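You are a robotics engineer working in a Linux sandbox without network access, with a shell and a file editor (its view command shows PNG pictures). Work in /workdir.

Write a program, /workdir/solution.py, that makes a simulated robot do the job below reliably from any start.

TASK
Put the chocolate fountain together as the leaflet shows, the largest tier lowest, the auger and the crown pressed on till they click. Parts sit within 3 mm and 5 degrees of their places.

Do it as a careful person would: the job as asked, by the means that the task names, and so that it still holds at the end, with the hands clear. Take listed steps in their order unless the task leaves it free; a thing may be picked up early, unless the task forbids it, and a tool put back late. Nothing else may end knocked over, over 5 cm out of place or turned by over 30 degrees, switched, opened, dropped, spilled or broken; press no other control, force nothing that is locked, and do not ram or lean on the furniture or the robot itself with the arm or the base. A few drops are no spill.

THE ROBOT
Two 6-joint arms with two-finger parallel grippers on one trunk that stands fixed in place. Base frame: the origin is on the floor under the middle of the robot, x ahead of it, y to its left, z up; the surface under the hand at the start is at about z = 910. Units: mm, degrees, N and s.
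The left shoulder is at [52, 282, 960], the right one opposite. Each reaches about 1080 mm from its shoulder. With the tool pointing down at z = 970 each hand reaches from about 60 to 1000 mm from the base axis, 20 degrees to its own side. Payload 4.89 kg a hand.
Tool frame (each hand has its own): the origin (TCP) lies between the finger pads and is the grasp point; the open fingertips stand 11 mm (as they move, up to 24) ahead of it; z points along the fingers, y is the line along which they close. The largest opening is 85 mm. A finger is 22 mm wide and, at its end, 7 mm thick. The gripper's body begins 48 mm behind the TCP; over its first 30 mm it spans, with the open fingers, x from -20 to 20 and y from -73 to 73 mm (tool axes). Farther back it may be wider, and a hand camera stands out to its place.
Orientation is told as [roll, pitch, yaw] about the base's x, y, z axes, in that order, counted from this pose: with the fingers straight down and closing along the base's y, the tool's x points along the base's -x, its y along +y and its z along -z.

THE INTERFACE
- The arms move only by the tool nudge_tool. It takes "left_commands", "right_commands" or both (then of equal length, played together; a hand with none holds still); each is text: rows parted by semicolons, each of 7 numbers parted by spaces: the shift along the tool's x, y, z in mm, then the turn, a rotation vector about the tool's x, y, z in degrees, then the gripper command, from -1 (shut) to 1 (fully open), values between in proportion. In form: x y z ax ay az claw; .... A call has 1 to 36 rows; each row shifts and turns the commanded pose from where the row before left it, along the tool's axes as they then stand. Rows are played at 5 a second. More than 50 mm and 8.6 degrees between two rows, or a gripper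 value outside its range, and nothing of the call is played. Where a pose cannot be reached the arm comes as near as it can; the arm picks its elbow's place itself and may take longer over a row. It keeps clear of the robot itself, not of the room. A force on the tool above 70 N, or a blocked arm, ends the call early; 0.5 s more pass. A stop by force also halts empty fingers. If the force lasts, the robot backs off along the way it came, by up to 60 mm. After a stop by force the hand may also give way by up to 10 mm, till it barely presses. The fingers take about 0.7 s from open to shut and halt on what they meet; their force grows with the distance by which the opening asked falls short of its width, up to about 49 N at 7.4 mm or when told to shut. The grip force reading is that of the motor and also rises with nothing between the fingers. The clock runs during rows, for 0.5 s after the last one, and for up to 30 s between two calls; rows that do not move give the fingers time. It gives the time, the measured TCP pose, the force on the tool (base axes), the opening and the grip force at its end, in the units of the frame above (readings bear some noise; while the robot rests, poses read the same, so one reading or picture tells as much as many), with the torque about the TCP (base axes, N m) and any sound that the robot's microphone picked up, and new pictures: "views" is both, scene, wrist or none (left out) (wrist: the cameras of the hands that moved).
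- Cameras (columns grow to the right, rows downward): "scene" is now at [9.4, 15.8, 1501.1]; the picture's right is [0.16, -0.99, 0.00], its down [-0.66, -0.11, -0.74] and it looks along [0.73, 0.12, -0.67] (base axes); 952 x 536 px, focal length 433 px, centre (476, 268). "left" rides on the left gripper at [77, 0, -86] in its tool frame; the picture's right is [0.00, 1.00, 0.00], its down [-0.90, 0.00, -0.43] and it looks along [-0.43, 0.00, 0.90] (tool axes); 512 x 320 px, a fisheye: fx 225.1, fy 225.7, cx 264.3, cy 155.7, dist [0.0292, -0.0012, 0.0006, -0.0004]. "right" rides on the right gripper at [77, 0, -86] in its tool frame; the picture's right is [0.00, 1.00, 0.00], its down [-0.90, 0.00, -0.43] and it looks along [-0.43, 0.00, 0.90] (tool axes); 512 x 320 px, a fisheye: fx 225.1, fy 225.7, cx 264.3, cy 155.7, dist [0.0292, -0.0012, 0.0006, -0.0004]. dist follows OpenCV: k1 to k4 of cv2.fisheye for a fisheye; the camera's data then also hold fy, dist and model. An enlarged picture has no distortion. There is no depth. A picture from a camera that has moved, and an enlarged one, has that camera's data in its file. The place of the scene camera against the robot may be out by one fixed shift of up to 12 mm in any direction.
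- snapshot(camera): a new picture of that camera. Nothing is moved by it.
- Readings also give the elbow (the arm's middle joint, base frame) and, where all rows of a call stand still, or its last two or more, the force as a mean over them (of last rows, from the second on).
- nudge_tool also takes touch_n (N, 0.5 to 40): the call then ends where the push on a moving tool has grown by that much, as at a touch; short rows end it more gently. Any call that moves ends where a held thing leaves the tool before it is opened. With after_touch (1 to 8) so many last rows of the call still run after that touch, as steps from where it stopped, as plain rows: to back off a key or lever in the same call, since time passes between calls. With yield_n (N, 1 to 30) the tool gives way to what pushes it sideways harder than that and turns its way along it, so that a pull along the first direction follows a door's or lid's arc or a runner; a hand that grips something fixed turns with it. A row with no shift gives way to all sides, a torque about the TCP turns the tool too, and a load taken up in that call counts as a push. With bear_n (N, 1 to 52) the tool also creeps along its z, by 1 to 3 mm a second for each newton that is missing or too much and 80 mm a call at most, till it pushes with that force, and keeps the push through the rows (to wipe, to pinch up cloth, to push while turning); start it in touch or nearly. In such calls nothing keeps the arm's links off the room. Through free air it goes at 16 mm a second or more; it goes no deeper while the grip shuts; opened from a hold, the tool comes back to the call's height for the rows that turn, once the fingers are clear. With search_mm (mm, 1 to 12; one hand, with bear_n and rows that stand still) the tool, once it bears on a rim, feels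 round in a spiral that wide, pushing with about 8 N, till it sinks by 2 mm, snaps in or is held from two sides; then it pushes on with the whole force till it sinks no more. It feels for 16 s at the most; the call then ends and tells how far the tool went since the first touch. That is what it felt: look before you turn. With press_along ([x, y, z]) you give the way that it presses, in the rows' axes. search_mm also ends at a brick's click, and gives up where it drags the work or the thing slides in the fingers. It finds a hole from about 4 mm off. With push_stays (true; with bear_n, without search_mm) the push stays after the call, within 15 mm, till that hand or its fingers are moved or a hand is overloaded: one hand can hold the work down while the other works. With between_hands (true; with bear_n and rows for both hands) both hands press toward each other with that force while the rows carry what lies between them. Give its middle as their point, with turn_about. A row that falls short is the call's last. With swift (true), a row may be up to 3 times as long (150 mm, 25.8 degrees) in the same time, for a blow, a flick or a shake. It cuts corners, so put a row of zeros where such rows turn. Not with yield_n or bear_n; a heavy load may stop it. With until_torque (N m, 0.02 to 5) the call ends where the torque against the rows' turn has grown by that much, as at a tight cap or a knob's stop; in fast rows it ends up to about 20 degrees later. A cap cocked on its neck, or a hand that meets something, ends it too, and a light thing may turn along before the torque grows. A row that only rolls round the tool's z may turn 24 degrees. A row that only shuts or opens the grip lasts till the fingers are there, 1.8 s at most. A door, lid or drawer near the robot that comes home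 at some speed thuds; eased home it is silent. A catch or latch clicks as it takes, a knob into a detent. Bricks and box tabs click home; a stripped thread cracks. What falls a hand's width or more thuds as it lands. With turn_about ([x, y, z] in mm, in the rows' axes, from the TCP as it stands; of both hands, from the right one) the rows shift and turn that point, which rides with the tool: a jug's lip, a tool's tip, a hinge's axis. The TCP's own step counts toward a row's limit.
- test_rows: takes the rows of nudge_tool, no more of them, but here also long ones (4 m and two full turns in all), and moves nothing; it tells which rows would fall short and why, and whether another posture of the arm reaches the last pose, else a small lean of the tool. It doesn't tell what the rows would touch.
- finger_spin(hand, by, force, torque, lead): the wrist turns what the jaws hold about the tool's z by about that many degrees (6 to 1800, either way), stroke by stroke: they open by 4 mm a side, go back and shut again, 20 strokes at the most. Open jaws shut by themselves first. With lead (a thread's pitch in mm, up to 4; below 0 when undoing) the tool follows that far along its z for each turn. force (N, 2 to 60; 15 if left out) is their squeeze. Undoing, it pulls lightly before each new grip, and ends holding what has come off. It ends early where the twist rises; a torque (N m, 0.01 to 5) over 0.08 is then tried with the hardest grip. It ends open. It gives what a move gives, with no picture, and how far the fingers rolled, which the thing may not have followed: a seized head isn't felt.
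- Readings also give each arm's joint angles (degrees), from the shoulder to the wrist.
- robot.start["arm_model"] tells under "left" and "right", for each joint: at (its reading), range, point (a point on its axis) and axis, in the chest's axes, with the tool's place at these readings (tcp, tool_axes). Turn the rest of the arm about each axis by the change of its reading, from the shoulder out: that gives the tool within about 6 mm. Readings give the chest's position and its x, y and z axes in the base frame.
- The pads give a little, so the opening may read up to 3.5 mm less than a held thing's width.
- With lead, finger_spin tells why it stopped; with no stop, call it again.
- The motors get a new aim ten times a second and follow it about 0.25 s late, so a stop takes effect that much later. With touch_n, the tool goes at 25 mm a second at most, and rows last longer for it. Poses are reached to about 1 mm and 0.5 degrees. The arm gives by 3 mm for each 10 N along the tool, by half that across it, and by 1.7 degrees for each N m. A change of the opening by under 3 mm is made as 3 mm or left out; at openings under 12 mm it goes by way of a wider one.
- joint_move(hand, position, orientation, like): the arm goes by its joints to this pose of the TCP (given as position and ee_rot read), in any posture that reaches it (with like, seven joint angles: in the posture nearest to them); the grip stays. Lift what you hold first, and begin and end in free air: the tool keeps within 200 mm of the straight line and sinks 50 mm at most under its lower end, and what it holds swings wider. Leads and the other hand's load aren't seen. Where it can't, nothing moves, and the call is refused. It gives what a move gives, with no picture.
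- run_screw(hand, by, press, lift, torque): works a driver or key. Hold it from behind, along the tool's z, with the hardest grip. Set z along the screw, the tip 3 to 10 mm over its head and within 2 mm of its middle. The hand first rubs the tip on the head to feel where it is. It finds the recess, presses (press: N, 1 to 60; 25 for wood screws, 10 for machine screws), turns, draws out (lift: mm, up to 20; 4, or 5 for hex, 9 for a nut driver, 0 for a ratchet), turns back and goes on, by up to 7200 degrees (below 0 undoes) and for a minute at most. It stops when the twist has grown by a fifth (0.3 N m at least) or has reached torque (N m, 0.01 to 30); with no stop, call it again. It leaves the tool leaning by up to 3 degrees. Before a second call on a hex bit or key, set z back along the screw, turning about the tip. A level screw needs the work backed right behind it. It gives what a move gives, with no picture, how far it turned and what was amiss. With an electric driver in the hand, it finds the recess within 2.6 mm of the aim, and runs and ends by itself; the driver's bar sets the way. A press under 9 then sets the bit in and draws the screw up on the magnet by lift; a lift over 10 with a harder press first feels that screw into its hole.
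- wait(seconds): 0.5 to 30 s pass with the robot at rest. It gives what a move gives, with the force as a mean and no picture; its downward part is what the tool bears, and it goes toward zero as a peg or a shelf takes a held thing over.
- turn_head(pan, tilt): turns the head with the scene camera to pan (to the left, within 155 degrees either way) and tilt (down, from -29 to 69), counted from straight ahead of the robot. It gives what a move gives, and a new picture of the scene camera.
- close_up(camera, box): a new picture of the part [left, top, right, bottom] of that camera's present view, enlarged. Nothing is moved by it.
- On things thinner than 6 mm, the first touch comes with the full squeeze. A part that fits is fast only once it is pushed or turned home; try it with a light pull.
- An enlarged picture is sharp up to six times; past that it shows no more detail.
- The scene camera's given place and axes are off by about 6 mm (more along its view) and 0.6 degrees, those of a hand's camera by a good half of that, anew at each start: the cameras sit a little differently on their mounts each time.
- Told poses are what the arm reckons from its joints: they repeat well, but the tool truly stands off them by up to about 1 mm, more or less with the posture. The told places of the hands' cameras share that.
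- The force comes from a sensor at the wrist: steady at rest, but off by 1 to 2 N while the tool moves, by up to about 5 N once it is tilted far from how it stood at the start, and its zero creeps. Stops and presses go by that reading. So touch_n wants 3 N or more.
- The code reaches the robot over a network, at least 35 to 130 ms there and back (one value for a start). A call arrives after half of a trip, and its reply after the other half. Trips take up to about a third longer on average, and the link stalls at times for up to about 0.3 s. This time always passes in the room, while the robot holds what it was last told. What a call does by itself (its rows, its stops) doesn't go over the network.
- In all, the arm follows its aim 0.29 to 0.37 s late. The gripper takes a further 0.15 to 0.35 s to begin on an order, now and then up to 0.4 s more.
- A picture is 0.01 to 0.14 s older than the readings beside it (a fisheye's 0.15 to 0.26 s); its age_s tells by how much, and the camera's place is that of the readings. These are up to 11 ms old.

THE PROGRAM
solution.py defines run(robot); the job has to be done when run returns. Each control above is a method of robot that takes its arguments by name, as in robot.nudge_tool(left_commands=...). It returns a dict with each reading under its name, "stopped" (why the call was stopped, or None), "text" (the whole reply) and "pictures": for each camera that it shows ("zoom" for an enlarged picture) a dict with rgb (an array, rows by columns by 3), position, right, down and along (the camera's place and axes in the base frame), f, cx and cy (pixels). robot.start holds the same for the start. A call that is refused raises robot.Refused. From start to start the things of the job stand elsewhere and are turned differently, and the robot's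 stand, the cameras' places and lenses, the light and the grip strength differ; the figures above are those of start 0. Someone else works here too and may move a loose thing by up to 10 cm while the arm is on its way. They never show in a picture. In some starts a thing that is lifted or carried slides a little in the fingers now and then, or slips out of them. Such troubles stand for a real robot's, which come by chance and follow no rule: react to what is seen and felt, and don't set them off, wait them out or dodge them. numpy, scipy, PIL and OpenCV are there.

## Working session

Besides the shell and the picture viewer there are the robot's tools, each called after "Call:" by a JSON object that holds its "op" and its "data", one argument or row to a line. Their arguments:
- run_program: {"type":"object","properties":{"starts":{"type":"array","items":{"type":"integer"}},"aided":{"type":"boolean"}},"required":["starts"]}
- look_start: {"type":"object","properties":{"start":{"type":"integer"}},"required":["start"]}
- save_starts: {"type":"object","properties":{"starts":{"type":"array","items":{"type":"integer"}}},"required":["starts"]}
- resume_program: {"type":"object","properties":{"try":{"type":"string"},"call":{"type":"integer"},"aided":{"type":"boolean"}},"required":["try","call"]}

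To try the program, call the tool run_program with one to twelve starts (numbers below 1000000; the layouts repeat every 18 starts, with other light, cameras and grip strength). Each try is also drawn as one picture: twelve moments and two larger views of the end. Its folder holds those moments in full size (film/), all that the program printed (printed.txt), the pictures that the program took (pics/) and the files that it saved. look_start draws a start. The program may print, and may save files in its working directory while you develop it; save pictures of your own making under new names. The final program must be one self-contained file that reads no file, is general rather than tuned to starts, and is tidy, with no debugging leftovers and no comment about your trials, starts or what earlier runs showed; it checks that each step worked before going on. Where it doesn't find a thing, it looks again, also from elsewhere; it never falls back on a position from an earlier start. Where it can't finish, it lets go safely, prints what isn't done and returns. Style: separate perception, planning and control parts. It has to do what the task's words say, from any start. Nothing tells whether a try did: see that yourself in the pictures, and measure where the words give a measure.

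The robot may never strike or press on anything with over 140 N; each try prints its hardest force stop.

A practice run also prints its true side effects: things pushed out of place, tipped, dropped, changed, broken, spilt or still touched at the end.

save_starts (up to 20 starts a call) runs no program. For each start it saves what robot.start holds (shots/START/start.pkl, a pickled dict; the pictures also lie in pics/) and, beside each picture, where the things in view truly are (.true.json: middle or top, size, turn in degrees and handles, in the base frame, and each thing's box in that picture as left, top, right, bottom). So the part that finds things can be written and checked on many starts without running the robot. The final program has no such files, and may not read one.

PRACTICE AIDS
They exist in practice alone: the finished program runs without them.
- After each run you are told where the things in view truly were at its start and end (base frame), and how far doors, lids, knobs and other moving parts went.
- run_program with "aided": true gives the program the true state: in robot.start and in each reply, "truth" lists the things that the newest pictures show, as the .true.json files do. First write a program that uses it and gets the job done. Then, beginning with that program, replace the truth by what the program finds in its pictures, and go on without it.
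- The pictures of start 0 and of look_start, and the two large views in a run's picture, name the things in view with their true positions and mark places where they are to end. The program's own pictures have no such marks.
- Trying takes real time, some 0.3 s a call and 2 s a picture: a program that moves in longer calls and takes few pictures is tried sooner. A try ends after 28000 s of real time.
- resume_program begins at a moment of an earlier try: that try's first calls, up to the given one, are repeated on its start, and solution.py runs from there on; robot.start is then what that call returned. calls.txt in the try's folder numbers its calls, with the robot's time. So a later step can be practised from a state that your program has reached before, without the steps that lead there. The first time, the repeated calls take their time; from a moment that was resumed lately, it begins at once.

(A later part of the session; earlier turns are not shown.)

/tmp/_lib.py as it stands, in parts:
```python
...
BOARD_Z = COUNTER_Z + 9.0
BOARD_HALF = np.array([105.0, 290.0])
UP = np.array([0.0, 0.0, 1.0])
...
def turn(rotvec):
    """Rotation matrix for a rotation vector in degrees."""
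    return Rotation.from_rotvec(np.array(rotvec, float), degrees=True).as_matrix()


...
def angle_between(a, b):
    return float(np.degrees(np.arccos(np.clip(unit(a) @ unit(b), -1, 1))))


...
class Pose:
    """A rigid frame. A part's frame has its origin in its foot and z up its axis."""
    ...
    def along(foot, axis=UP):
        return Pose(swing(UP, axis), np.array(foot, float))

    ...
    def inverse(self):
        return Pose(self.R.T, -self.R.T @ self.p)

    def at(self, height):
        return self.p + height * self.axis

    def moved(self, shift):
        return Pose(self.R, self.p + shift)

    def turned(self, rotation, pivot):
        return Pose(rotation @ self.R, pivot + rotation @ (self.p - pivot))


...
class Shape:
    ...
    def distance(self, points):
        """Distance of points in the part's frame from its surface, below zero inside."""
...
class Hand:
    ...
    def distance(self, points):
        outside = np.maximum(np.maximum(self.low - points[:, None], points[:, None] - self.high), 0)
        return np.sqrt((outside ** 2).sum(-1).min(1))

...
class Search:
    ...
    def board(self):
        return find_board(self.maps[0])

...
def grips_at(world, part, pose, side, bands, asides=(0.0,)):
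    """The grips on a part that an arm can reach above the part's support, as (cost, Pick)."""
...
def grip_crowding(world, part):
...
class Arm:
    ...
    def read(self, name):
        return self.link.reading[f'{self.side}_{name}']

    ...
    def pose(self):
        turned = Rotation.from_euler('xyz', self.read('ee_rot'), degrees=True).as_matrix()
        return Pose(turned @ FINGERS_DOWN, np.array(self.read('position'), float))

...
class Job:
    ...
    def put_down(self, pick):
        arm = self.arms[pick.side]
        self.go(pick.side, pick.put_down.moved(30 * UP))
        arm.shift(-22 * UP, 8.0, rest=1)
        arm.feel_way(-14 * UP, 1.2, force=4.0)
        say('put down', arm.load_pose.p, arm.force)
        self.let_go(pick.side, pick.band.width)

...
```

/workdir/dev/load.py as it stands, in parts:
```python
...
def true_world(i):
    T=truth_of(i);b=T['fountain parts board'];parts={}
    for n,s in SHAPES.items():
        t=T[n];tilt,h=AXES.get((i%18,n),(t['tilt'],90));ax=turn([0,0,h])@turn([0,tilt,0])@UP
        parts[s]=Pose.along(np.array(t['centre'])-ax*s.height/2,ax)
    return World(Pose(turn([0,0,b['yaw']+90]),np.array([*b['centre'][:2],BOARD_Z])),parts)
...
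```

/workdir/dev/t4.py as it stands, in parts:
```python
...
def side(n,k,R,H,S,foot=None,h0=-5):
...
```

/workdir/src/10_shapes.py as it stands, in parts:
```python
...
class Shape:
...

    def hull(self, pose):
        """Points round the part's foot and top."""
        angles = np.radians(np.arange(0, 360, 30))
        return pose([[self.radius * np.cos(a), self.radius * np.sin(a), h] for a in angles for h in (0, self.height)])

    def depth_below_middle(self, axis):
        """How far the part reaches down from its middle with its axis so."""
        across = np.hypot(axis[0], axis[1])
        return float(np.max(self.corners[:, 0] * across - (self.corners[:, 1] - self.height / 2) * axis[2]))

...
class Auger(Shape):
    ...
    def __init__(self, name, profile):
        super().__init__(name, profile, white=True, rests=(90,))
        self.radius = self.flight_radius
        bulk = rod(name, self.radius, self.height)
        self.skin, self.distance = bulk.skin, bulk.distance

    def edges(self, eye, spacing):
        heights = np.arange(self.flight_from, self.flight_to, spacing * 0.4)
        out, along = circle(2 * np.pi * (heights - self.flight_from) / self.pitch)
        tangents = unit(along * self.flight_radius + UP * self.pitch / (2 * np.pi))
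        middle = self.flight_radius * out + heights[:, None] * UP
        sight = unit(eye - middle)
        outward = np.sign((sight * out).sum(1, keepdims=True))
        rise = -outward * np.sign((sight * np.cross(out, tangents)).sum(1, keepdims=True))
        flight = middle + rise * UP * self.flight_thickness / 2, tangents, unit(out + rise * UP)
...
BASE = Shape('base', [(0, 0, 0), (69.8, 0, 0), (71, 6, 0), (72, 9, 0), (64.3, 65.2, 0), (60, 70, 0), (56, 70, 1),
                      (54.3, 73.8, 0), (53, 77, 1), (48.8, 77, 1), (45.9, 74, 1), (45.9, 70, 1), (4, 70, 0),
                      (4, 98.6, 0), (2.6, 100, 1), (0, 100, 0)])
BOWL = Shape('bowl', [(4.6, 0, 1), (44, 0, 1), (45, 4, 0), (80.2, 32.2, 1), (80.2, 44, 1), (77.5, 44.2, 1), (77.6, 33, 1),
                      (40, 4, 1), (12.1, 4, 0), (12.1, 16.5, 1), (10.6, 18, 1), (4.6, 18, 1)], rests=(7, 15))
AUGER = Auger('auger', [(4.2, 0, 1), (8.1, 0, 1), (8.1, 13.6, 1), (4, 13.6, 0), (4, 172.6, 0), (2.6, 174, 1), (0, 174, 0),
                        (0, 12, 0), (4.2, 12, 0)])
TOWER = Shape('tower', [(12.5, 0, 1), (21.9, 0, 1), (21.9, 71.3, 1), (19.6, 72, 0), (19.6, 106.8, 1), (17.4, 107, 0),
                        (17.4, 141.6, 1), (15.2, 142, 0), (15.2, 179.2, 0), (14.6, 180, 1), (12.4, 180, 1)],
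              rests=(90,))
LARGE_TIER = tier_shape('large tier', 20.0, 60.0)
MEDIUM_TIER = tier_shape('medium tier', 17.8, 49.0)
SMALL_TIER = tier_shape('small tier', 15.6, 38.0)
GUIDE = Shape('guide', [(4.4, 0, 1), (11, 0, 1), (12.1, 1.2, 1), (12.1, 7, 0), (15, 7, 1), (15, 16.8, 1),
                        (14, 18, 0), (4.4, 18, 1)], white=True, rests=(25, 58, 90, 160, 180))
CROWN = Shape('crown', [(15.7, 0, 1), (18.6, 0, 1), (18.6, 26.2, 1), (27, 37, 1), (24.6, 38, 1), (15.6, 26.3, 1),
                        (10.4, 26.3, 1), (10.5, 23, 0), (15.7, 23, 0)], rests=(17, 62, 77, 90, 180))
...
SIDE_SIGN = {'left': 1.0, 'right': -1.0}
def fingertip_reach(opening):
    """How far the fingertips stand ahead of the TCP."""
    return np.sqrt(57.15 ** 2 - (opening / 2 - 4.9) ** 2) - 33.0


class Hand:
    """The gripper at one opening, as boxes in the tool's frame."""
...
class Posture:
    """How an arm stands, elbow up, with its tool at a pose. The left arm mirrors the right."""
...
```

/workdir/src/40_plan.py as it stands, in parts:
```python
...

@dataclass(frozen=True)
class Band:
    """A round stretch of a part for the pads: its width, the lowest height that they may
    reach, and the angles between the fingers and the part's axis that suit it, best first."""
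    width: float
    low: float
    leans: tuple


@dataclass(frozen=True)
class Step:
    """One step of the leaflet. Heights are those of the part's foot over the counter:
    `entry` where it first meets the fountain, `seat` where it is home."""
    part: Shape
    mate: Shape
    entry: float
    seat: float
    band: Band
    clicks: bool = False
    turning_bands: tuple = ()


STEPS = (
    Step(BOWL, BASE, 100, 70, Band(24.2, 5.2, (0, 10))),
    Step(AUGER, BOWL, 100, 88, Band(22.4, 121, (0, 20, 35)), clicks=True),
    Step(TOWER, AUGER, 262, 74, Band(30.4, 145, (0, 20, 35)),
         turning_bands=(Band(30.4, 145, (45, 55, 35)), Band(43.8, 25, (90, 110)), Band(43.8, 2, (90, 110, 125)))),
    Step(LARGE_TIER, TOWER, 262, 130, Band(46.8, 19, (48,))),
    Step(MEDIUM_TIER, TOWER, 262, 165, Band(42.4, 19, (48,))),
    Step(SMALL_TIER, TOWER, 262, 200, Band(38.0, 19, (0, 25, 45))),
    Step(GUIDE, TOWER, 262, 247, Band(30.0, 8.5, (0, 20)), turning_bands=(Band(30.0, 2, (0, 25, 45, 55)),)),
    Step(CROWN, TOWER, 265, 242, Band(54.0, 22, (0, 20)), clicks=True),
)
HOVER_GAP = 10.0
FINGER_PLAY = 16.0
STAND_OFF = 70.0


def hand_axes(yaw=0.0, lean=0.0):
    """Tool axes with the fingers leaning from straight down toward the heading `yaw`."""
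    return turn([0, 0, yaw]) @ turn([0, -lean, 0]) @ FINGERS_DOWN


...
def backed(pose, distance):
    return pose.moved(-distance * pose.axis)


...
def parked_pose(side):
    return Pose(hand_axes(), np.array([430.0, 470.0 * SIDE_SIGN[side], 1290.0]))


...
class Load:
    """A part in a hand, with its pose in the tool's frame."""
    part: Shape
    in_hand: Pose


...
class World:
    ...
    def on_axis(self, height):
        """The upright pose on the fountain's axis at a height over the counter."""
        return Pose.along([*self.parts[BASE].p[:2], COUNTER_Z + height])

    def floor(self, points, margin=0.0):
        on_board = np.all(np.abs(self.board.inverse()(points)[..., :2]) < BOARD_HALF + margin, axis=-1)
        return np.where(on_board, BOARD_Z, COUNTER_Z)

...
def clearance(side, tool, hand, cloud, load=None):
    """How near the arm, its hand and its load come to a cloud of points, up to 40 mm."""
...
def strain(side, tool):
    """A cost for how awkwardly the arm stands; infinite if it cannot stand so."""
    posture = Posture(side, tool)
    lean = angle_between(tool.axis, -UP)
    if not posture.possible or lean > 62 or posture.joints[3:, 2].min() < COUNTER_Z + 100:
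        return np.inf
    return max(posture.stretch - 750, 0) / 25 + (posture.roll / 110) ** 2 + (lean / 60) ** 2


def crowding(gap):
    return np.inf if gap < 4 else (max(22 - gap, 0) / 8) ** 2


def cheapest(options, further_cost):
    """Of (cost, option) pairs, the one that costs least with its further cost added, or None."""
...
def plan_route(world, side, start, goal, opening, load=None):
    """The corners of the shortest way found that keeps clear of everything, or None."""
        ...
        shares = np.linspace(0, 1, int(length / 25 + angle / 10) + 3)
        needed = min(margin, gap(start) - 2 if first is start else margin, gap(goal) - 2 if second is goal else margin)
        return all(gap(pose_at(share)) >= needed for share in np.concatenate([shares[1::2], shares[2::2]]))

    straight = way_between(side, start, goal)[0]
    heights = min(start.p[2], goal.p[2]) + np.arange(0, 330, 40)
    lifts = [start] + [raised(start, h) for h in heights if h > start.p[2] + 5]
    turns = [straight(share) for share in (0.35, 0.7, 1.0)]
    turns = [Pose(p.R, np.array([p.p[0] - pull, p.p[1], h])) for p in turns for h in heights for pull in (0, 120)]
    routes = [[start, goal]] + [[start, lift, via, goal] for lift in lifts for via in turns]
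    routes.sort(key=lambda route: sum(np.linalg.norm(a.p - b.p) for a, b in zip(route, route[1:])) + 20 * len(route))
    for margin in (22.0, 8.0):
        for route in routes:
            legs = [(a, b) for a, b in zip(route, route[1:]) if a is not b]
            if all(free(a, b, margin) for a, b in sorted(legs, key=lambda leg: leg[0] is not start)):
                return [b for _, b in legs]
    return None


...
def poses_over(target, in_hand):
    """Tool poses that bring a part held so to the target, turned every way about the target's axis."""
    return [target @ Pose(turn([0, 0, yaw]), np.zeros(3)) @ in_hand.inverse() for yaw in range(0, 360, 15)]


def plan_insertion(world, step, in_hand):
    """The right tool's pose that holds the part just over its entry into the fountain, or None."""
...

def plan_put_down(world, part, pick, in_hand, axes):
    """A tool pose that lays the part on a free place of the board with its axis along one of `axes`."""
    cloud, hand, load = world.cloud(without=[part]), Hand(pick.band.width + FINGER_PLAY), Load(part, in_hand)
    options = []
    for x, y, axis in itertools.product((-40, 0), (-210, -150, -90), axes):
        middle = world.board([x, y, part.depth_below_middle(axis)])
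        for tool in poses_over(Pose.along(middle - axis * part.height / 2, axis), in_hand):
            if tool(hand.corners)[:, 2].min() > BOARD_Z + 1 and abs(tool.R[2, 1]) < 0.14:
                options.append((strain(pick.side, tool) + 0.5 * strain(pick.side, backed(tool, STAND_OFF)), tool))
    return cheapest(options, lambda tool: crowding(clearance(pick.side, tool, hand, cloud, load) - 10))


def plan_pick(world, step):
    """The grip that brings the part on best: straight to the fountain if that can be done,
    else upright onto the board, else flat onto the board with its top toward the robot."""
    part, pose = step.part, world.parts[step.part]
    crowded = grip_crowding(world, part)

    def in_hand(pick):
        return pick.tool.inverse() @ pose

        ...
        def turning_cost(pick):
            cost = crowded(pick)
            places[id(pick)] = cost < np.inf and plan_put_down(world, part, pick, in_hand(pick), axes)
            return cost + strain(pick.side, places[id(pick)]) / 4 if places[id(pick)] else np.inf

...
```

View /workdir/pics/a.png

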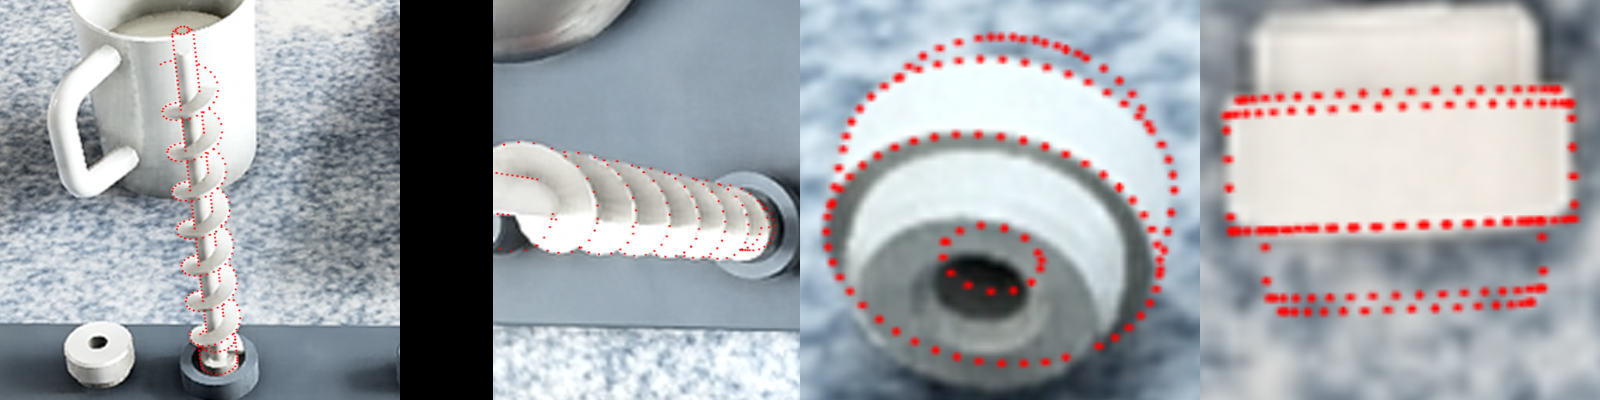

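```bash
cd /workdir && python3 - <<'E'
p='src/10_shapes.py';s=open(p).read()
s=s.replace('''    def hull(self, pose):''','''    def slid(self, pose, distance):
        """The pose moved along its axis in the way that changes the part's look least."""
        return pose.moved(distance * pose.axis)

    def lookalikes(self, pose):
        """The pose, and others that a distant picture may have been taken for."""
        waist = self.corners[self.corners[:, 0] > 0.98 * self.radius, 1].mean()
        flipped = pose.turned(turn(180 * pose.R[:, 0]), pose.at(waist))
        return [pose, flipped] if pose.tilt > 15 else [pose]

    def hull(self, pose):''')
s=s.replace('''        self.skin, self.distance = bulk.skin, bulk.distance
''','''        self.skin, self.distance = bulk.skin, bulk.distance

    def slid(self, pose, distance):
        return pose @ Pose(turn([0, 0, 360 * distance / self.pitch]), distance * UP)

    def lookalikes(self, pose):
        flipped = pose.turned(turn(180 * pose.R[:, 0]), self.middle(pose))
        ends = [pose] + ([self.slid(flipped, d).moved(-d * flipped.axis) for d in (0, 5, 10, 15)] if pose.tilt > 15 else [])
        return [self.slid(end, distance) for end in ends for distance in (0, -5, 5, -10, 10)]
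''')
open(p,'w').write(s)

p='src/40_plan.py';s=open(p).read()
i,j=s.index('@dataclass(frozen=True)\nclass Step'),s.index('HOVER_GAP =')
s=s[:i]+'''@dataclass(frozen=True)
class Press:
    """How a tight part is pressed home: first in the grip, with a force that the grip can bear,
    then from above with the fingertips at an opening."""
    in_grip: float
    opening: float
    clicks: bool


@dataclass(frozen=True)
class Step:
    """One step of the leaflet. Heights are those of the part's foot over the counter:
    `entry` where it first meets the fountain, `seat` where it is home. `band` is the grip for
    putting it on, `turning_bands` are further grips for turning it upright first."""
    part: Shape
    mate: Shape
    entry: float
    seat: float
    band: Band
    press: Press = None
    turning_bands: tuple = ()

    @property
    def stop(self):
        """The greatest height at which the part may come to rest when it is lowered gently."""
        return self.seat + (7.5 if self.press else 2.5)


STEPS = (
    Step(BOWL, BASE, 100, 70, Band(24.2, 5.2, (0, 10))),
    Step(AUGER, BOWL, 100, 88, Band(22.4, 116, (0, 20, 35, 45)), Press(48, 0, True),
         turning_bands=(Band(22.4, 60, (90, 110, 125, 135)),)),
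    Step(TOWER, AUGER, 262, 74, Band(30.4, 145, (0, 20, 35, 45)),
         turning_bands=(Band(43.8, 25, (90, 110)), Band(43.8, 2, (90, 110, 125)))),
    Step(LARGE_TIER, TOWER, 262, 130, Band(46.8, 19, (48,))),
    Step(MEDIUM_TIER, TOWER, 262, 165, Band(42.4, 19, (48,))),
    Step(SMALL_TIER, TOWER, 262, 200, Band(38.0, 19, (0, 25, 45))),
    Step(GUIDE, TOWER, 262, 247, Band(30.0, 4, (0, 20, 45)), Press(0, 0, False),
         turning_bands=(Band(30.0, 1, (0, 25, 45, 55)),)),
    Step(CROWN, TOWER, 265, 242, Band(54.0, 16, (0, 20, 35)), Press(20, 42, True)),
)
'''+s[j:]
s=s.replace('''    """A part in a hand, with its pose in the tool's frame."""
    part: Shape
    in_hand: Pose
''','''    """A part in a hand, with its pose in the tool's frame and its width between the pads."""
    part: Shape
    in_hand: Pose
    width: float
''')
s=s.replace('''    def floor(self, points, margin=0.0):''','''    def off_axis(self, point):
        return float(np.linalg.norm((point - self.parts[BASE].p)[:2]))

    def settled(self, part, pose):
        """The pose, set exactly onto the board if the part stands upright on it."""
        stands = pose.tilt < 1.5 and self.floor(pose.p, -5.0) == BOARD_Z and abs(pose.p[2] - BOARD_Z) < 13
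        return part.slid(pose, BOARD_Z - pose.p[2]) if stands else pose

    def floor(self, points, margin=0.0):''')
s=s.replace("return max(posture.stretch - 750, 0) / 25 +","return max(posture.stretch - 750, 350 - posture.stretch, 0) / 25 +")
s=s.replace('''    turns = [Pose(p.R, np.array([p.p[0] - pull, p.p[1], h])) for p in turns for h in heights for pull in (0, 120)]
''','''    turns = [Pose(p.R, np.array([p.p[0] - pull, p.p[1], h]))
             for p in turns for h in heights for pull in ((0, 55, 110, -55) if load else (0, 120))]
    if load:
        span = [world.board.inverse()((tool @ load.in_hand).p)[0] for tool in (start, goal)] + [-70, 70]
        turns = [p for p in turns if min(span) - 5 < world.board.inverse()((p @ load.in_hand).p)[0] < max(span) + 5]
''')
i=s.index('def plan_put_down(');j=s.index('def plan_pick(')
s=s[:i]+'''def plan_staging(world, hover, load):
    """A pose low over the end of the board, from which a load can rise to its place over the fountain."""
    held = (hover @ load.in_hand).p
    lane = np.clip(world.board.inverse()(held)[0], -40, 40)
    poses = [hover.moved(world.board([lane, y, CARRY_HEIGHT]) - held) for y in (-225, -195)]
    cloud, hand = world.cloud(without=[load.part]), Hand(load.width)
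    return next((pose for pose in poses if strain('right', pose) < np.inf
                 and clearance('right', pose, hand, cloud, load) > 22), None)


def plan_fingertip_press(world, height, opening):
    """The right tool's pose with its fingertips on the fountain's axis at a height."""
    cloud, hand, tips = world.cloud(without=[s.part for s in STEPS]), Hand(opening), world.on_axis(height).p
    poses = [backed(Pose(hand_axes(yaw, lean), tips), fingertip_reach(opening))
             for yaw in range(0, 360, 15) for lean in (0, 12)]
    options = [(strain('right', pose) + angle_between(pose.axis, -UP), pose) for pose in poses]
    return cheapest(options, lambda pose: crowding(clearance('right', pose, hand, cloud)))


def plan_put_down(world, side, load, axes):
    """A tool pose that lays the load on a free place of the board with its axis along one of `axes`."""
    part = load.part
    cloud, hand = world.cloud(without=[part]), Hand(load.width + FINGER_PLAY)
    options = []
    for x, y, axis in itertools.product((-35, 5), (-200, -140, -80, -20, 40), axes):
        middle = world.board([x, y, part.depth_below_middle(axis)])
        for tool in poses_over(Pose.along(middle - axis * part.height / 2, axis), load.in_hand):
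            if tool(hand.corners)[:, 2].min() > BOARD_Z + 1 and abs(tool.R[2, 1]) < 0.14:
                reach = max(np.linalg.norm((middle - Posture.shoulder)[:2]) - 700, 0) / 25
                options.append((strain(side, tool) + 0.5 * strain(side, backed(tool, STAND_OFF)) + reach, tool))
    return cheapest(options, lambda tool: crowding(clearance(side, tool, hand, cloud, load) - 10))


'''+s[j:]
s=s.replace('''places[id(pick)] = cost < np.inf and plan_put_down(world, part, pick, in_hand(pick), axes)''','''load = Load(part, in_hand(pick), pick.band.width)
            places[id(pick)] = cost < np.inf and plan_put_down(world, pick.side, load, axes)''')
s=s.replace("STAND_OFF = 70.0\n","STAND_OFF = 70.0\nCARRY_HEIGHT = 45.0\n")
open(p,'w').write(s)
E
cat > dev/t9.py <<'E'
exec(open('/workdir/dev/load.py').read())
def desc(side,t):
    q=Posture(side,t);return f"{side[0]} lean{angle_between(t.axis,-UP):.0f} hd{np.degrees(np.arctan2(t.axis[1],t.axis[0])):.0f} roll{q.roll:.0f} st{q.stretch:.0f}"
for i in map(int,sys.argv[1:]):
    w=true_world(i);print('layout',i);here={s:parked_pose(s) for s in SIDE_SIGN}
    for st in STEPS:
        for k in range(4):
            t0=time.time();p=plan_pick(w,st);t1=time.time()
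            if not p: print('  ',st.part.name,'NO PLAN');break
            ih=p.tool.inverse()@w.parts[st.part];L=Load(st.part,ih,p.band.width)
            r1=plan_route(w,p.side,here[p.side],backed(p.tool,STAND_OFF),85)
            goal=p.put_down.moved(30*UP) if p.put_down else plan_insertion(w,st,ih)
            a=p.tool.moved(CARRY_HEIGHT*UP);rs=[r1]
            stg=None if p.put_down or w.off_axis(w.parts[st.part].p)<270 else plan_staging(w,goal,L)
            if stg: rs.append(plan_route(w,p.side,a,stg,p.band.width,L));a=stg
            rs.append(plan_route(w,p.side,a,goal,p.band.width,L))
            pr=plan_fingertip_press(w,st.seat+st.part.height,st.press.opening) if st.press and not p.put_down else 0
            print('  ',st.part.name[:6],desc(p.side,p.tool),f'rel{angle_between(ih.axis,-UP):.0f} w{p.band.width}','->','BOARD' if p.put_down else '',desc(p.side,goal),'routes',[r and len(r) for r in rs],f'{t1-t0:.1f}+{time.time()-t1:.1f}s',desc('right',pr) if pr else '' if pr==0 else 'NOPRESS')
            if p.put_down: w.parts[st.part]=p.put_down@ih;here[p.side]=backed(p.put_down,STAND_OFF)
            else:
                here['right']=goal.moved(40*UP);break
        w.parts[st.part]=w.on_axis(st.seat)
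E
(OMP_NUM_THREADS=1 python3 dev/t9.py 0 2 7 11 > /tmp/a.out 2>&1 &) ; OMP_NUM_THREADS=1 python3 dev/t9.py 1 13 15 17 > /tmp/b.out 2>&1; sleep 8; cat /tmp/a.out /tmp/b.out
```

```text
layout 0
   bowl r lean0 hd0 roll-4 st559 rel0 w24.2 ->  r lean0 hd0 roll5 st565 routes [2, 2] 0.0+0.2s 
   auger r lean20 hd60 roll-21 st761 rel20 w22.4 ->  r lean20 hd0 roll6 st548 routes [2, 2, 2] 0.1+0.4s r lean0 hd0 roll5 st662
   tower r lean20 hd30 roll5 st714 rel20 w30.4 ->  r lean20 hd-0 roll6 st698 routes [2, 1, 2] 0.1+0.7s 
   large  r lean48 hd45 roll-4 st496 rel48 w46.8 ->  r lean48 hd-0 roll5 st469 routes [1, 1, 3] 0.0+1.1s 
   medium r lean48 hd45 roll5 st636 rel48 w42.4 ->  r lean48 hd-0 roll5 st469 routes [1, 1, 3] 0.0+1.0s 
   small  r lean36 hd53 roll-7 st795 rel45 w38.0 ->  r lean45 hd0 roll5 st482 routes [1, 1, 2] 0.0+1.8s 
   guide r lean19 hd0 roll29 st659 rel45 w30.0 ->  r lean45 hd0 roll5 st471 routes [2, 1, 2] 0.0+0.8s r lean0 hd0 roll5 st664
   crown r lean35 hd45 roll-2 st725 rel35 w54.0 ->  r lean35 hd-0 roll6 st526 routes [1, 1, 2] 0.0+0.7s r lean0 hd0 roll5 st673
layout 2
   bowl r lean0 hd0 roll6 st665 rel0 w24.2 ->  r lean0 hd0 roll6 st600 routes [2, 2] 0.0+0.2s 
   auger r lean45 hd0 roll32 st761 rel45 w22.4 ->  r lean45 hd0 roll6 st466 routes [1, 2, 2] 0.1+0.2s r lean0 hd0 roll6 st692
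   tower r lean35 hd30 roll-0 st704 rel35 w30.4 ->  r lean35 hd-0 roll6 st654 routes [3, 1, 2] 0.1+0.5s 
   large  r lean48 hd30 roll3 st554 rel48 w46.8 ->  r lean48 hd-0 roll6 st498 routes [1, 1, 3] 0.0+0.8s 
   medium r lean48 hd45 roll-3 st645 rel48 w42.4 ->  r lean48 hd-0 roll6 st498 routes [1, 1, 3] 0.0+0.7s 
   small  r lean37 hd54 roll-11 st778 rel45 w38.0 ->  r lean45 hd0 roll6 st511 routes [1, 1, 2] 0.0+1.3s 
   guide r lean45 hd60 roll-21 st730 rel45 w30.0 ->  r lean45 hd0 roll6 st500 routes [2, 1, 2] 0.1+0.8s r lean0 hd0 roll6 st694
   crown l lean0 hd0 roll-4 st594 rel0 w54.0 -> BOARD l lean0 hd0 roll2 st692 routes [1, 1] 0.2+0.1s 
   crown r lean20 hd15 roll7 st547 rel20 w54.0 ->  r lean20 hd0 roll6 st623 routes [2, 3] 0.1+0.7s r lean0 hd0 roll6 st703
layout 7
   bowl r lean0 hd0 roll1 st472 rel0 w24.2 ->  r lean0 hd0 roll-8 st548 routes [1, 2] 0.0+0.1s 
   auger r lean0 hd0 roll2 st752 rel0 w22.4 ->  r lean0 hd0 roll-8 st621 routes [1, 1, 2] 0.1+0.2s r lean0 hd0 roll7 st648
   tower l lean0 hd-106 roll7 st673 rel90 w43.8 -> BOARD l lean7 hd150 roll88 st724 routes [1, 2] 0.4+0.1s 
   tower r lean0 hd64 roll-42 st562 rel90 w43.8 -> BOARD r lean0 hd75 roll-10 st609 routes [2, 1] 0.6+0.1s 
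   tower l lean55 hd30 roll96 st608 rel35 w30.4 -> BOARD l lean35 hd-30 roll-5 st576 routes [1, 2] 0.4+0.1s 
   tower r lean0 hd0 roll5 st617 rel0 w30.4 ->  r lean0 hd88 roll-8 st769 routes [1, 2] 0.1+0.6s 
   large  r lean48 hd30 roll1 st388 rel48 w46.8 ->  r lean48 hd-0 roll-8 st446 routes [1, 1, 3] 0.0+1.0s 
   medium r lean48 hd45 roll-3 st481 rel48 w42.4 ->  r lean48 hd-0 roll-8 st446 routes [1, 1, 3] 0.0+0.9s 
   small  r lean15 hd36 roll-10 st750 rel25 w38.0 ->  r lean25 hd0 roll-9 st556 routes [1, 1, 2] 0.0+1.4s 
   guide r lean20 hd30 roll7 st705 rel20 w30.0 ->  r lean20 hd-0 roll-9 st568 routes [1, 1, 2] 0.0+0.6s r lean0 hd0 roll7 st650
   crown r lean20 hd45 roll-3 st762 rel20 w54.0 ->  r lean20 hd-0 roll-8 st578 routes [1, 1, 3] 0.0+0.6s r lean0 hd0 roll7 st659
layout 11
   bowl r lean0 hd0 roll-5 st489 rel0 w24.2 ->  r lean0 hd0 roll-10 st517 routes [1, 2] 0.0+0.1s 
   auger r lean20 hd30 roll1 st663 rel20 w22.4 ->  r lean20 hd-0 roll-12 st504 routes [1, 1, 2] 0.1+0.2s r lean0 hd0 roll5 st621
   tower r lean0 hd0 roll4 st708 rel0 w30.4 ->  r lean0 hd0 roll-10 st747 routes [2, 1, 2] 0.1+0.7s 
   large  r lean48 hd30 roll-0 st391 rel48 w46.8 ->  r lean48 hd-30 roll21 st452 routes [1, 1, 3] 0.0+1.1s 
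   medium r lean48 hd45 roll-6 st494 rel48 w42.4 ->  r lean48 hd-0 roll-11 st422 routes [1, 1, 3] 0.0+1.3s 
   small  r lean16 hd67 roll-25 st726 rel25 w38.0 ->  r lean25 hd-0 roll-12 st533 routes [1, 1, 2] 0.0+1.8s 
   guide r lean13 hd140 roll59 st722 rel45 w30.0 -> BOARD r lean45 hd35 roll-1 st444 routes [1, 1] 0.4+0.1s 
   guide r lean0 hd0 roll4 st626 rel0 w30.0 ->  r lean0 hd103 roll-10 st632 routes [1, 1, 2] 0.0+0.8s r lean0 hd0 roll5 st624
   crown r lean20 hd45 roll-2 st756 rel20 w54.0 ->  r lean20 hd-0 roll-12 st554 routes [1, 1, 2] 0.0+0.7s r lean0 hd0 roll5 st634
layout 1
   bowl r lean0 hd0 roll-3 st494 rel0 w24.2 ->  r lean0 hd0 roll-12 st464 routes [1, 2] 0.0+0.1s 
   auger r lean0 hd0 roll3 st723 rel0 w22.4 ->  r lean0 hd0 roll-12 st549 routes [1, 1, 2] 0.1+0.1s r lean0 hd0 roll3 st578
   tower l lean0 hd176 roll-23 st700 rel90 w43.8 -> BOARD l lean3 hd150 roll86 st683 routes [1, 2] 0.5+0.1s 
   tower r lean0 hd64 roll-42 st525 rel90 w43.8 -> BOARD r lean0 hd-30 roll-9 st575 routes [2, 1] 0.6+0.1s 
   tower l lean55 hd30 roll91 st603 rel35 w30.4 -> BOARD l lean35 hd-45 roll2 st571 routes [1, 2] 0.3+0.1s 
   tower r lean0 hd0 roll0 st535 rel0 w30.4 ->  r lean0 hd-127 roll-12 st711 routes [1, 2] 0.1+0.5s 
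   large  r lean48 hd15 roll17 st383 rel48 w46.8 ->  r lean48 hd-45 roll41 st446 routes [1, 1, 3] 0.0+0.8s 
   medium r lean48 hd45 roll-2 st457 rel48 w42.4 ->  r lean48 hd-45 roll42 st447 routes [1, 1, 3] 0.0+0.8s 
   small  r lean0 hd0 roll4 st742 rel0 w38.0 ->  r lean0 hd0 roll-12 st601 routes [1, 1, 2] 0.0+1.2s 
   guide r lean0 hd0 roll-24 st715 rel0 w30.0 ->  r lean0 hd0 roll-12 st589 routes [1, 1, 2] 0.1+0.6s r lean0 hd0 roll3 st581
   crown r lean20 hd45 roll1 st734 rel20 w54.0 ->  r lean20 hd-0 roll-14 st517 routes [1, 1, 2] 0.0+0.5s r lean0 hd0 roll3 st592
layout 13
   bowl r lean0 hd0 roll1 st526 rel0 w24.2 ->  r lean0 hd0 roll-5 st593 routes [1, 2] 0.0+0.1s 
   auger r lean20 hd30 roll1 st707 rel20 w22.4 ->  r lean20 hd-0 roll-6 st569 routes [1, 1, 2] 0.1+0.2s r lean0 hd0 roll-5 st686
   tower l lean20 hd0 roll-24 st700 rel110 w43.8 -> BOARD l lean20 hd-120 roll96 st673 routes [1, 2] 0.5+0.2s 
   tower r lean45 hd60 roll-63 st314 rel45 w30.4 ->  r lean45 hd-75 roll-95 st745 routes [2, 2, 2] 0.0+0.6s 
   large  r lean48 hd30 roll0 st440 rel48 w46.8 ->  r lean48 hd-0 roll-5 st484 routes [1, 1, 3] 0.0+0.9s 
   medium r lean48 hd45 roll-3 st560 rel48 w42.4 ->  r lean48 hd-0 roll-5 st484 routes [1, 1, 3] 0.0+0.8s 
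   small  r lean25 hd45 roll3 st726 rel25 w38.0 ->  r lean25 hd-0 roll-6 st592 routes [1, 1, 2] 0.0+1.4s 
   guide r lean20 hd105 roll-76 st727 rel20 w30.0 ->  r lean20 hd-0 roll-6 st605 routes [1, 1, 2] 0.1+0.6s r lean0 hd0 roll-5 st688
   crown r lean35 hd45 roll-4 st786 rel35 w54.0 ->  r lean35 hd-0 roll-6 st544 routes [1, 1, 3] 0.0+0.6s r lean0 hd0 roll-5 st697
layout 15
   bowl r lean0 hd0 roll1 st477 rel0 w24.2 ->  r lean0 hd0 roll-8 st465 routes [1, 2] 0.0+0.1s 
   auger r lean0 hd0 roll-55 st720 rel0 w22.4 ->  r lean0 hd0 roll-8 st549 routes [1, 2, 2] 0.1+0.9s r lean0 hd0 roll7 st579
   tower r lean0 hd0 roll1 st702 rel0 w30.4 ->  r lean0 hd0 roll-8 st711 routes [2, 1, 2] 0.1+0.5s 
   large  r lean48 hd15 roll19 st382 rel48 w46.8 ->  r lean48 hd-45 roll46 st454 routes [1, 1, 3] 0.0+0.8s 
   medium r lean48 hd45 roll-1 st454 rel48 w42.4 ->  r lean48 hd-30 roll26 st421 routes [1, 1, 3] 0.0+0.8s 
   small  r lean25 hd45 roll8 st672 rel25 w38.0 ->  r lean25 hd-0 roll-10 st497 routes [1, 1, 2] 0.0+1.2s 
   guide l lean45 hd-178 roll-4 st743 rel45 w30.0 -> BOARD l lean45 hd-43 roll0 st462 routes [1, 1] 0.1+0.1s 
   guide r lean20 hd15 roll2 st355 rel20 w30.0 ->  r lean20 hd0 roll-10 st506 routes [2, 2] 0.1+0.6s r lean0 hd0 roll7 st581
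   crown r lean20 hd45 roll1 st754 rel20 w54.0 ->  r lean20 hd-0 roll-10 st517 routes [1, 1, 3] 0.0+0.6s r lean0 hd0 roll7 st592
layout 17
   bowl r lean0 hd0 roll3 st661 rel0 w24.2 ->  r lean0 hd0 roll0 st611 routes [1, 2] 0.0+0.1s 
   auger r lean45 hd0 roll32 st738 rel45 w22.4 ->  r lean45 hd0 roll0 st472 routes [1, 3, 2] 0.1+0.2s r lean0 hd0 roll0 st702
   tower r lean35 hd30 roll-0 st712 rel35 w30.4 ->  r lean35 hd-0 roll1 st659 routes [3, 1, 2] 0.1+0.7s 
   large  r lean48 hd30 roll4 st534 rel48 w46.8 ->  r lean48 hd-0 roll0 st503 routes [1, 1, 3] 0.0+1.1s 
   medium r lean48 hd45 roll-3 st621 rel48 w42.4 ->  r lean48 hd-0 roll0 st503 routes [1, 1, 2] 0.0+1.6s 
   small  r lean45 hd45 roll2 st741 rel45 w38.0 ->  r lean45 hd-0 roll0 st516 routes [1, 1, 2] 0.0+1.9s 
   guide r lean45 hd45 roll-4 st727 rel45 w30.0 ->  r lean45 hd-0 roll0 st505 routes [1, 1, 2] 0.0+0.8s r lean0 hd0 roll0 st704
   crown l lean20 hd-90 roll-68 st608 rel0 w54.0 -> BOARD l lean0 hd-30 roll1 st696 routes [1, 1] 0.2+0.1s 
   crown r lean0 hd0 roll5 st618 rel0 w54.0 ->  r lean0 hd-45 roll0 st719 routes [2, 2] 0.0+0.7s r lean0 hd0 roll0 st713
```

```bash
cd /workdir && python3 - <<'E'
exec(open('/workdir/dev/load.py').read())
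S=pickle.load(open('shots/1/start.pkl','rb'))
for j in S['arm_model']['right']['joints'] if isinstance(S['arm_model']['right'],dict) and 'joints' in S['arm_model']['right'] else [S['arm_model']['right']]: print(j)
def desc(side,t):
    q=Posture(side,t);return f"{side[0]} lean{angle_between(t.axis,-UP):.0f} roll{q.roll:.0f} st{q.stretch:.0f} wb{q.wrist_bend:.0f}"
for i in (1,3,7,8,13):
    w=true_world(i);st=STEPS[2]
    for k in (0,1): w.parts[STEPS[k].part]=w.on_axis(STEPS[k].seat)
    print('layout',i,w.board.p,w.parts[TOWER].p)
    res=[]
    cloud=w.cloud(without=[TOWER]);crowded=grip_crowding(w,TOWER)
    for x,y,h in itertools.product((-40,0,40),range(-230,241,30),range(0,360,15)):
        ax=turn([0,0,h])@[1.,0,0];mid=w.board([x,y,21.9]);P=Pose.along(mid-ax*90,ax)
        if np.abs(w.board.inverse()([P.at(0),P.at(75)])[:,:2]).__gt__(BOARD_HALF-5).any(): continue
        if TOWER.distance(P.inverse()(cloud[np.linalg.norm(cloud-mid,axis=1)<120])).min(initial=40)<10: continue
        for c,pk in grips_at(w,TOWER,P,'right',[Band(30.4,145,(45,35))]):
            if c<np.inf:
                c+=crowded(pk)
                if c<np.inf:
                    ins=plan_insertion(w,st,pk.tool.inverse()@P)
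                    if ins: res.append((c+strain('right',ins),x,y,h,desc('right',pk.tool),desc('right',ins)))
    for r in sorted(res)[:5]: print('   ',r)
E
```

```text
{'at': [4.55, -4.23, 0.0, 83.39, 79.16, 89.99, 4.56], 'range': [[-170.0, 170.0], [-95.0, 112.0], [0.0, 0.0], [2.0, 164.0], [-66.0, 273.0], [-170.0, 170.0], [-175.0, 175.0]], 'point': [[60.0, -420.0, 0.0], [49.1, -282.4, 0.0], [49.1, -282.4, 0.0], [28.2, -415.5, 423.8], [412.0, -385.0, 497.6], [401.9, -258.4, 497.6], [501.6, -250.4, 397.6]], 'axis': [[0.0, 0.0, 1.0], [-0.0793, 0.9969, 0.0], [0.0, 0.0, 0.0], [-0.0793, 0.9969, 0.0], [0.0793, -0.9969, 0.0], [-0.9969, -0.0793, 0.0], [0.0, 0.0002, -1.0]], 'slides': [False, False, False, False, False, False, False], 'tcp': [501.6, -250.4, 255.5], 'tool_axes': [[-1.0, 0.0001, 0.0], [0.0001, 1.0, 0.0002], [0.0, 0.0002, -1.0]]}
layout 1 [533.  37. 919.] [668.12 -32.29 949.  ]
    (np.float64(1.482272236370608), -40, -200, 60, 'r lean45 roll-22 st681 wb69', 'r lean45 roll-15 st519 wb76')
    (np.float64(1.9089055020654266), 0, -200, 60, 'r lean45 roll-24 st709 wb68', 'r lean45 roll-15 st519 wb76')
    (np.float64(1.9846656411639596), 40, -170, 90, 'r lean45 roll-44 st676 wb55', 'r lean45 roll-15 st519 wb76')
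    (np.float64(2.015280427836772), -40, -200, 120, 'r lean45 roll-71 st486 wb47', 'r lean45 roll-15 st519 wb76')
    (np.float64(2.082125463791093), 0, -200, 120, 'r lean45 roll-75 st505 wb46', 'r lean45 roll-15 st519 wb76')
layout 3 [523. 121. 919.] [652.  29. 949.]
    (np.float64(1.8754143270839105), -40, -200, 120, 'r lean45 roll-63 st557 wb48', 'r lean45 roll1 st530 wb89')
    (np.float64(1.9383261638548817), 40, -170, 105, 'r lean45 roll-52 st683 wb52', 'r lean45 roll1 st530 wb89')
    (np.float64(2.0057848532843066), 40, -200, 120, 'r lean45 roll-70 st593 wb47', 'r lean45 roll1 st530 wb89')
    (np.float64(2.084141500442736), 0, -140, 180, 'r lean45 roll35 st367 wb60', 'r lean45 roll-60 st740 wb49')
    (np.float64(2.0939835021908415), 0, -170, 105, 'r lean45 roll-49 st663 wb53', 'r lean45 roll1 st530 wb89')
layout 7 [570.  45. 919.] [723.55 107.71 932.  ]
    (np.float64(2.0013051859087656), -40, -200, 60, 'r lean45 roll-23 st715 wb69', 'r lean45 roll-8 st566 wb82')
    (np.float64(2.0569148867567906), -40, -200, 120, 'r lean45 roll-74 st512 wb46', 'r lean45 roll-8 st566 wb82')
    (np.float64(2.1201820174880472), 0, -200, 120, 'r lean45 roll-78 st533 wb46', 'r lean45 roll-8 st566 wb82')
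    (np.float64(2.2136560886677743), 40, -170, 105, 'r lean45 roll-60 st648 wb49', 'r lean45 roll-8 st566 wb82')
    (np.float64(2.380434340493211), 40, -170, 90, 'r lean45 roll-46 st708 wb55', 'r lean45 roll-8 st566 wb82')
layout 8 [575. -37. 919.] [ 706. -116.  949.]
    (np.float64(1.5412608116026043), -40, -200, 60, 'r lean45 roll-28 st664 wb65', 'r lean45 roll-23 st527 wb69')
    (np.float64(1.6514727991351519), 0, -200, 60, 'r lean45 roll-29 st695 wb64', 'r lean45 roll-23 st527 wb69')
    (np.float64(1.8000812853593535), 40, -170, 75, 'r lean45 roll-39 st702 wb58', 'r lean45 roll-23 st527 wb69')
    (np.float64(2.1222655712800607), 40, -170, 90, 'r lean45 roll-52 st648 wb52', 'r lean45 roll-23 st527 wb69')
    (np.float64(2.2596263636619662), -40, -200, 120, 'r lean45 roll-83 st444 wb45', 'r lean45 roll-23 st527 wb69')
layout 13 [626.  59. 919.] [769. -25. 950.]
    (np.float64(2.103187780597447), -40, -200, 120, 'r lean45 roll-77 st551 wb46', 'r lean45 roll-5 st596 wb85')
    (np.float64(2.165189272894363), 0, -200, 120, 'r lean45 roll-80 st573 wb45', 'r lean45 roll-5 st596 wb85')
    (np.float64(2.2753526881685486), 40, -170, 105, 'r lean45 roll-62 st689 wb49', 'r lean45 roll-5 st596 wb85')
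    (np.float64(2.424408847345042), 0, -140, 180, 'r lean45 roll23 st377 wb69', 'r lean45 roll-95 st745 wb45')
    (np.float64(2.4600934346975043), -40, -110, 180, 'r lean45 roll28 st375 wb65', 'r lean45 roll-95 st745 wb45')
```

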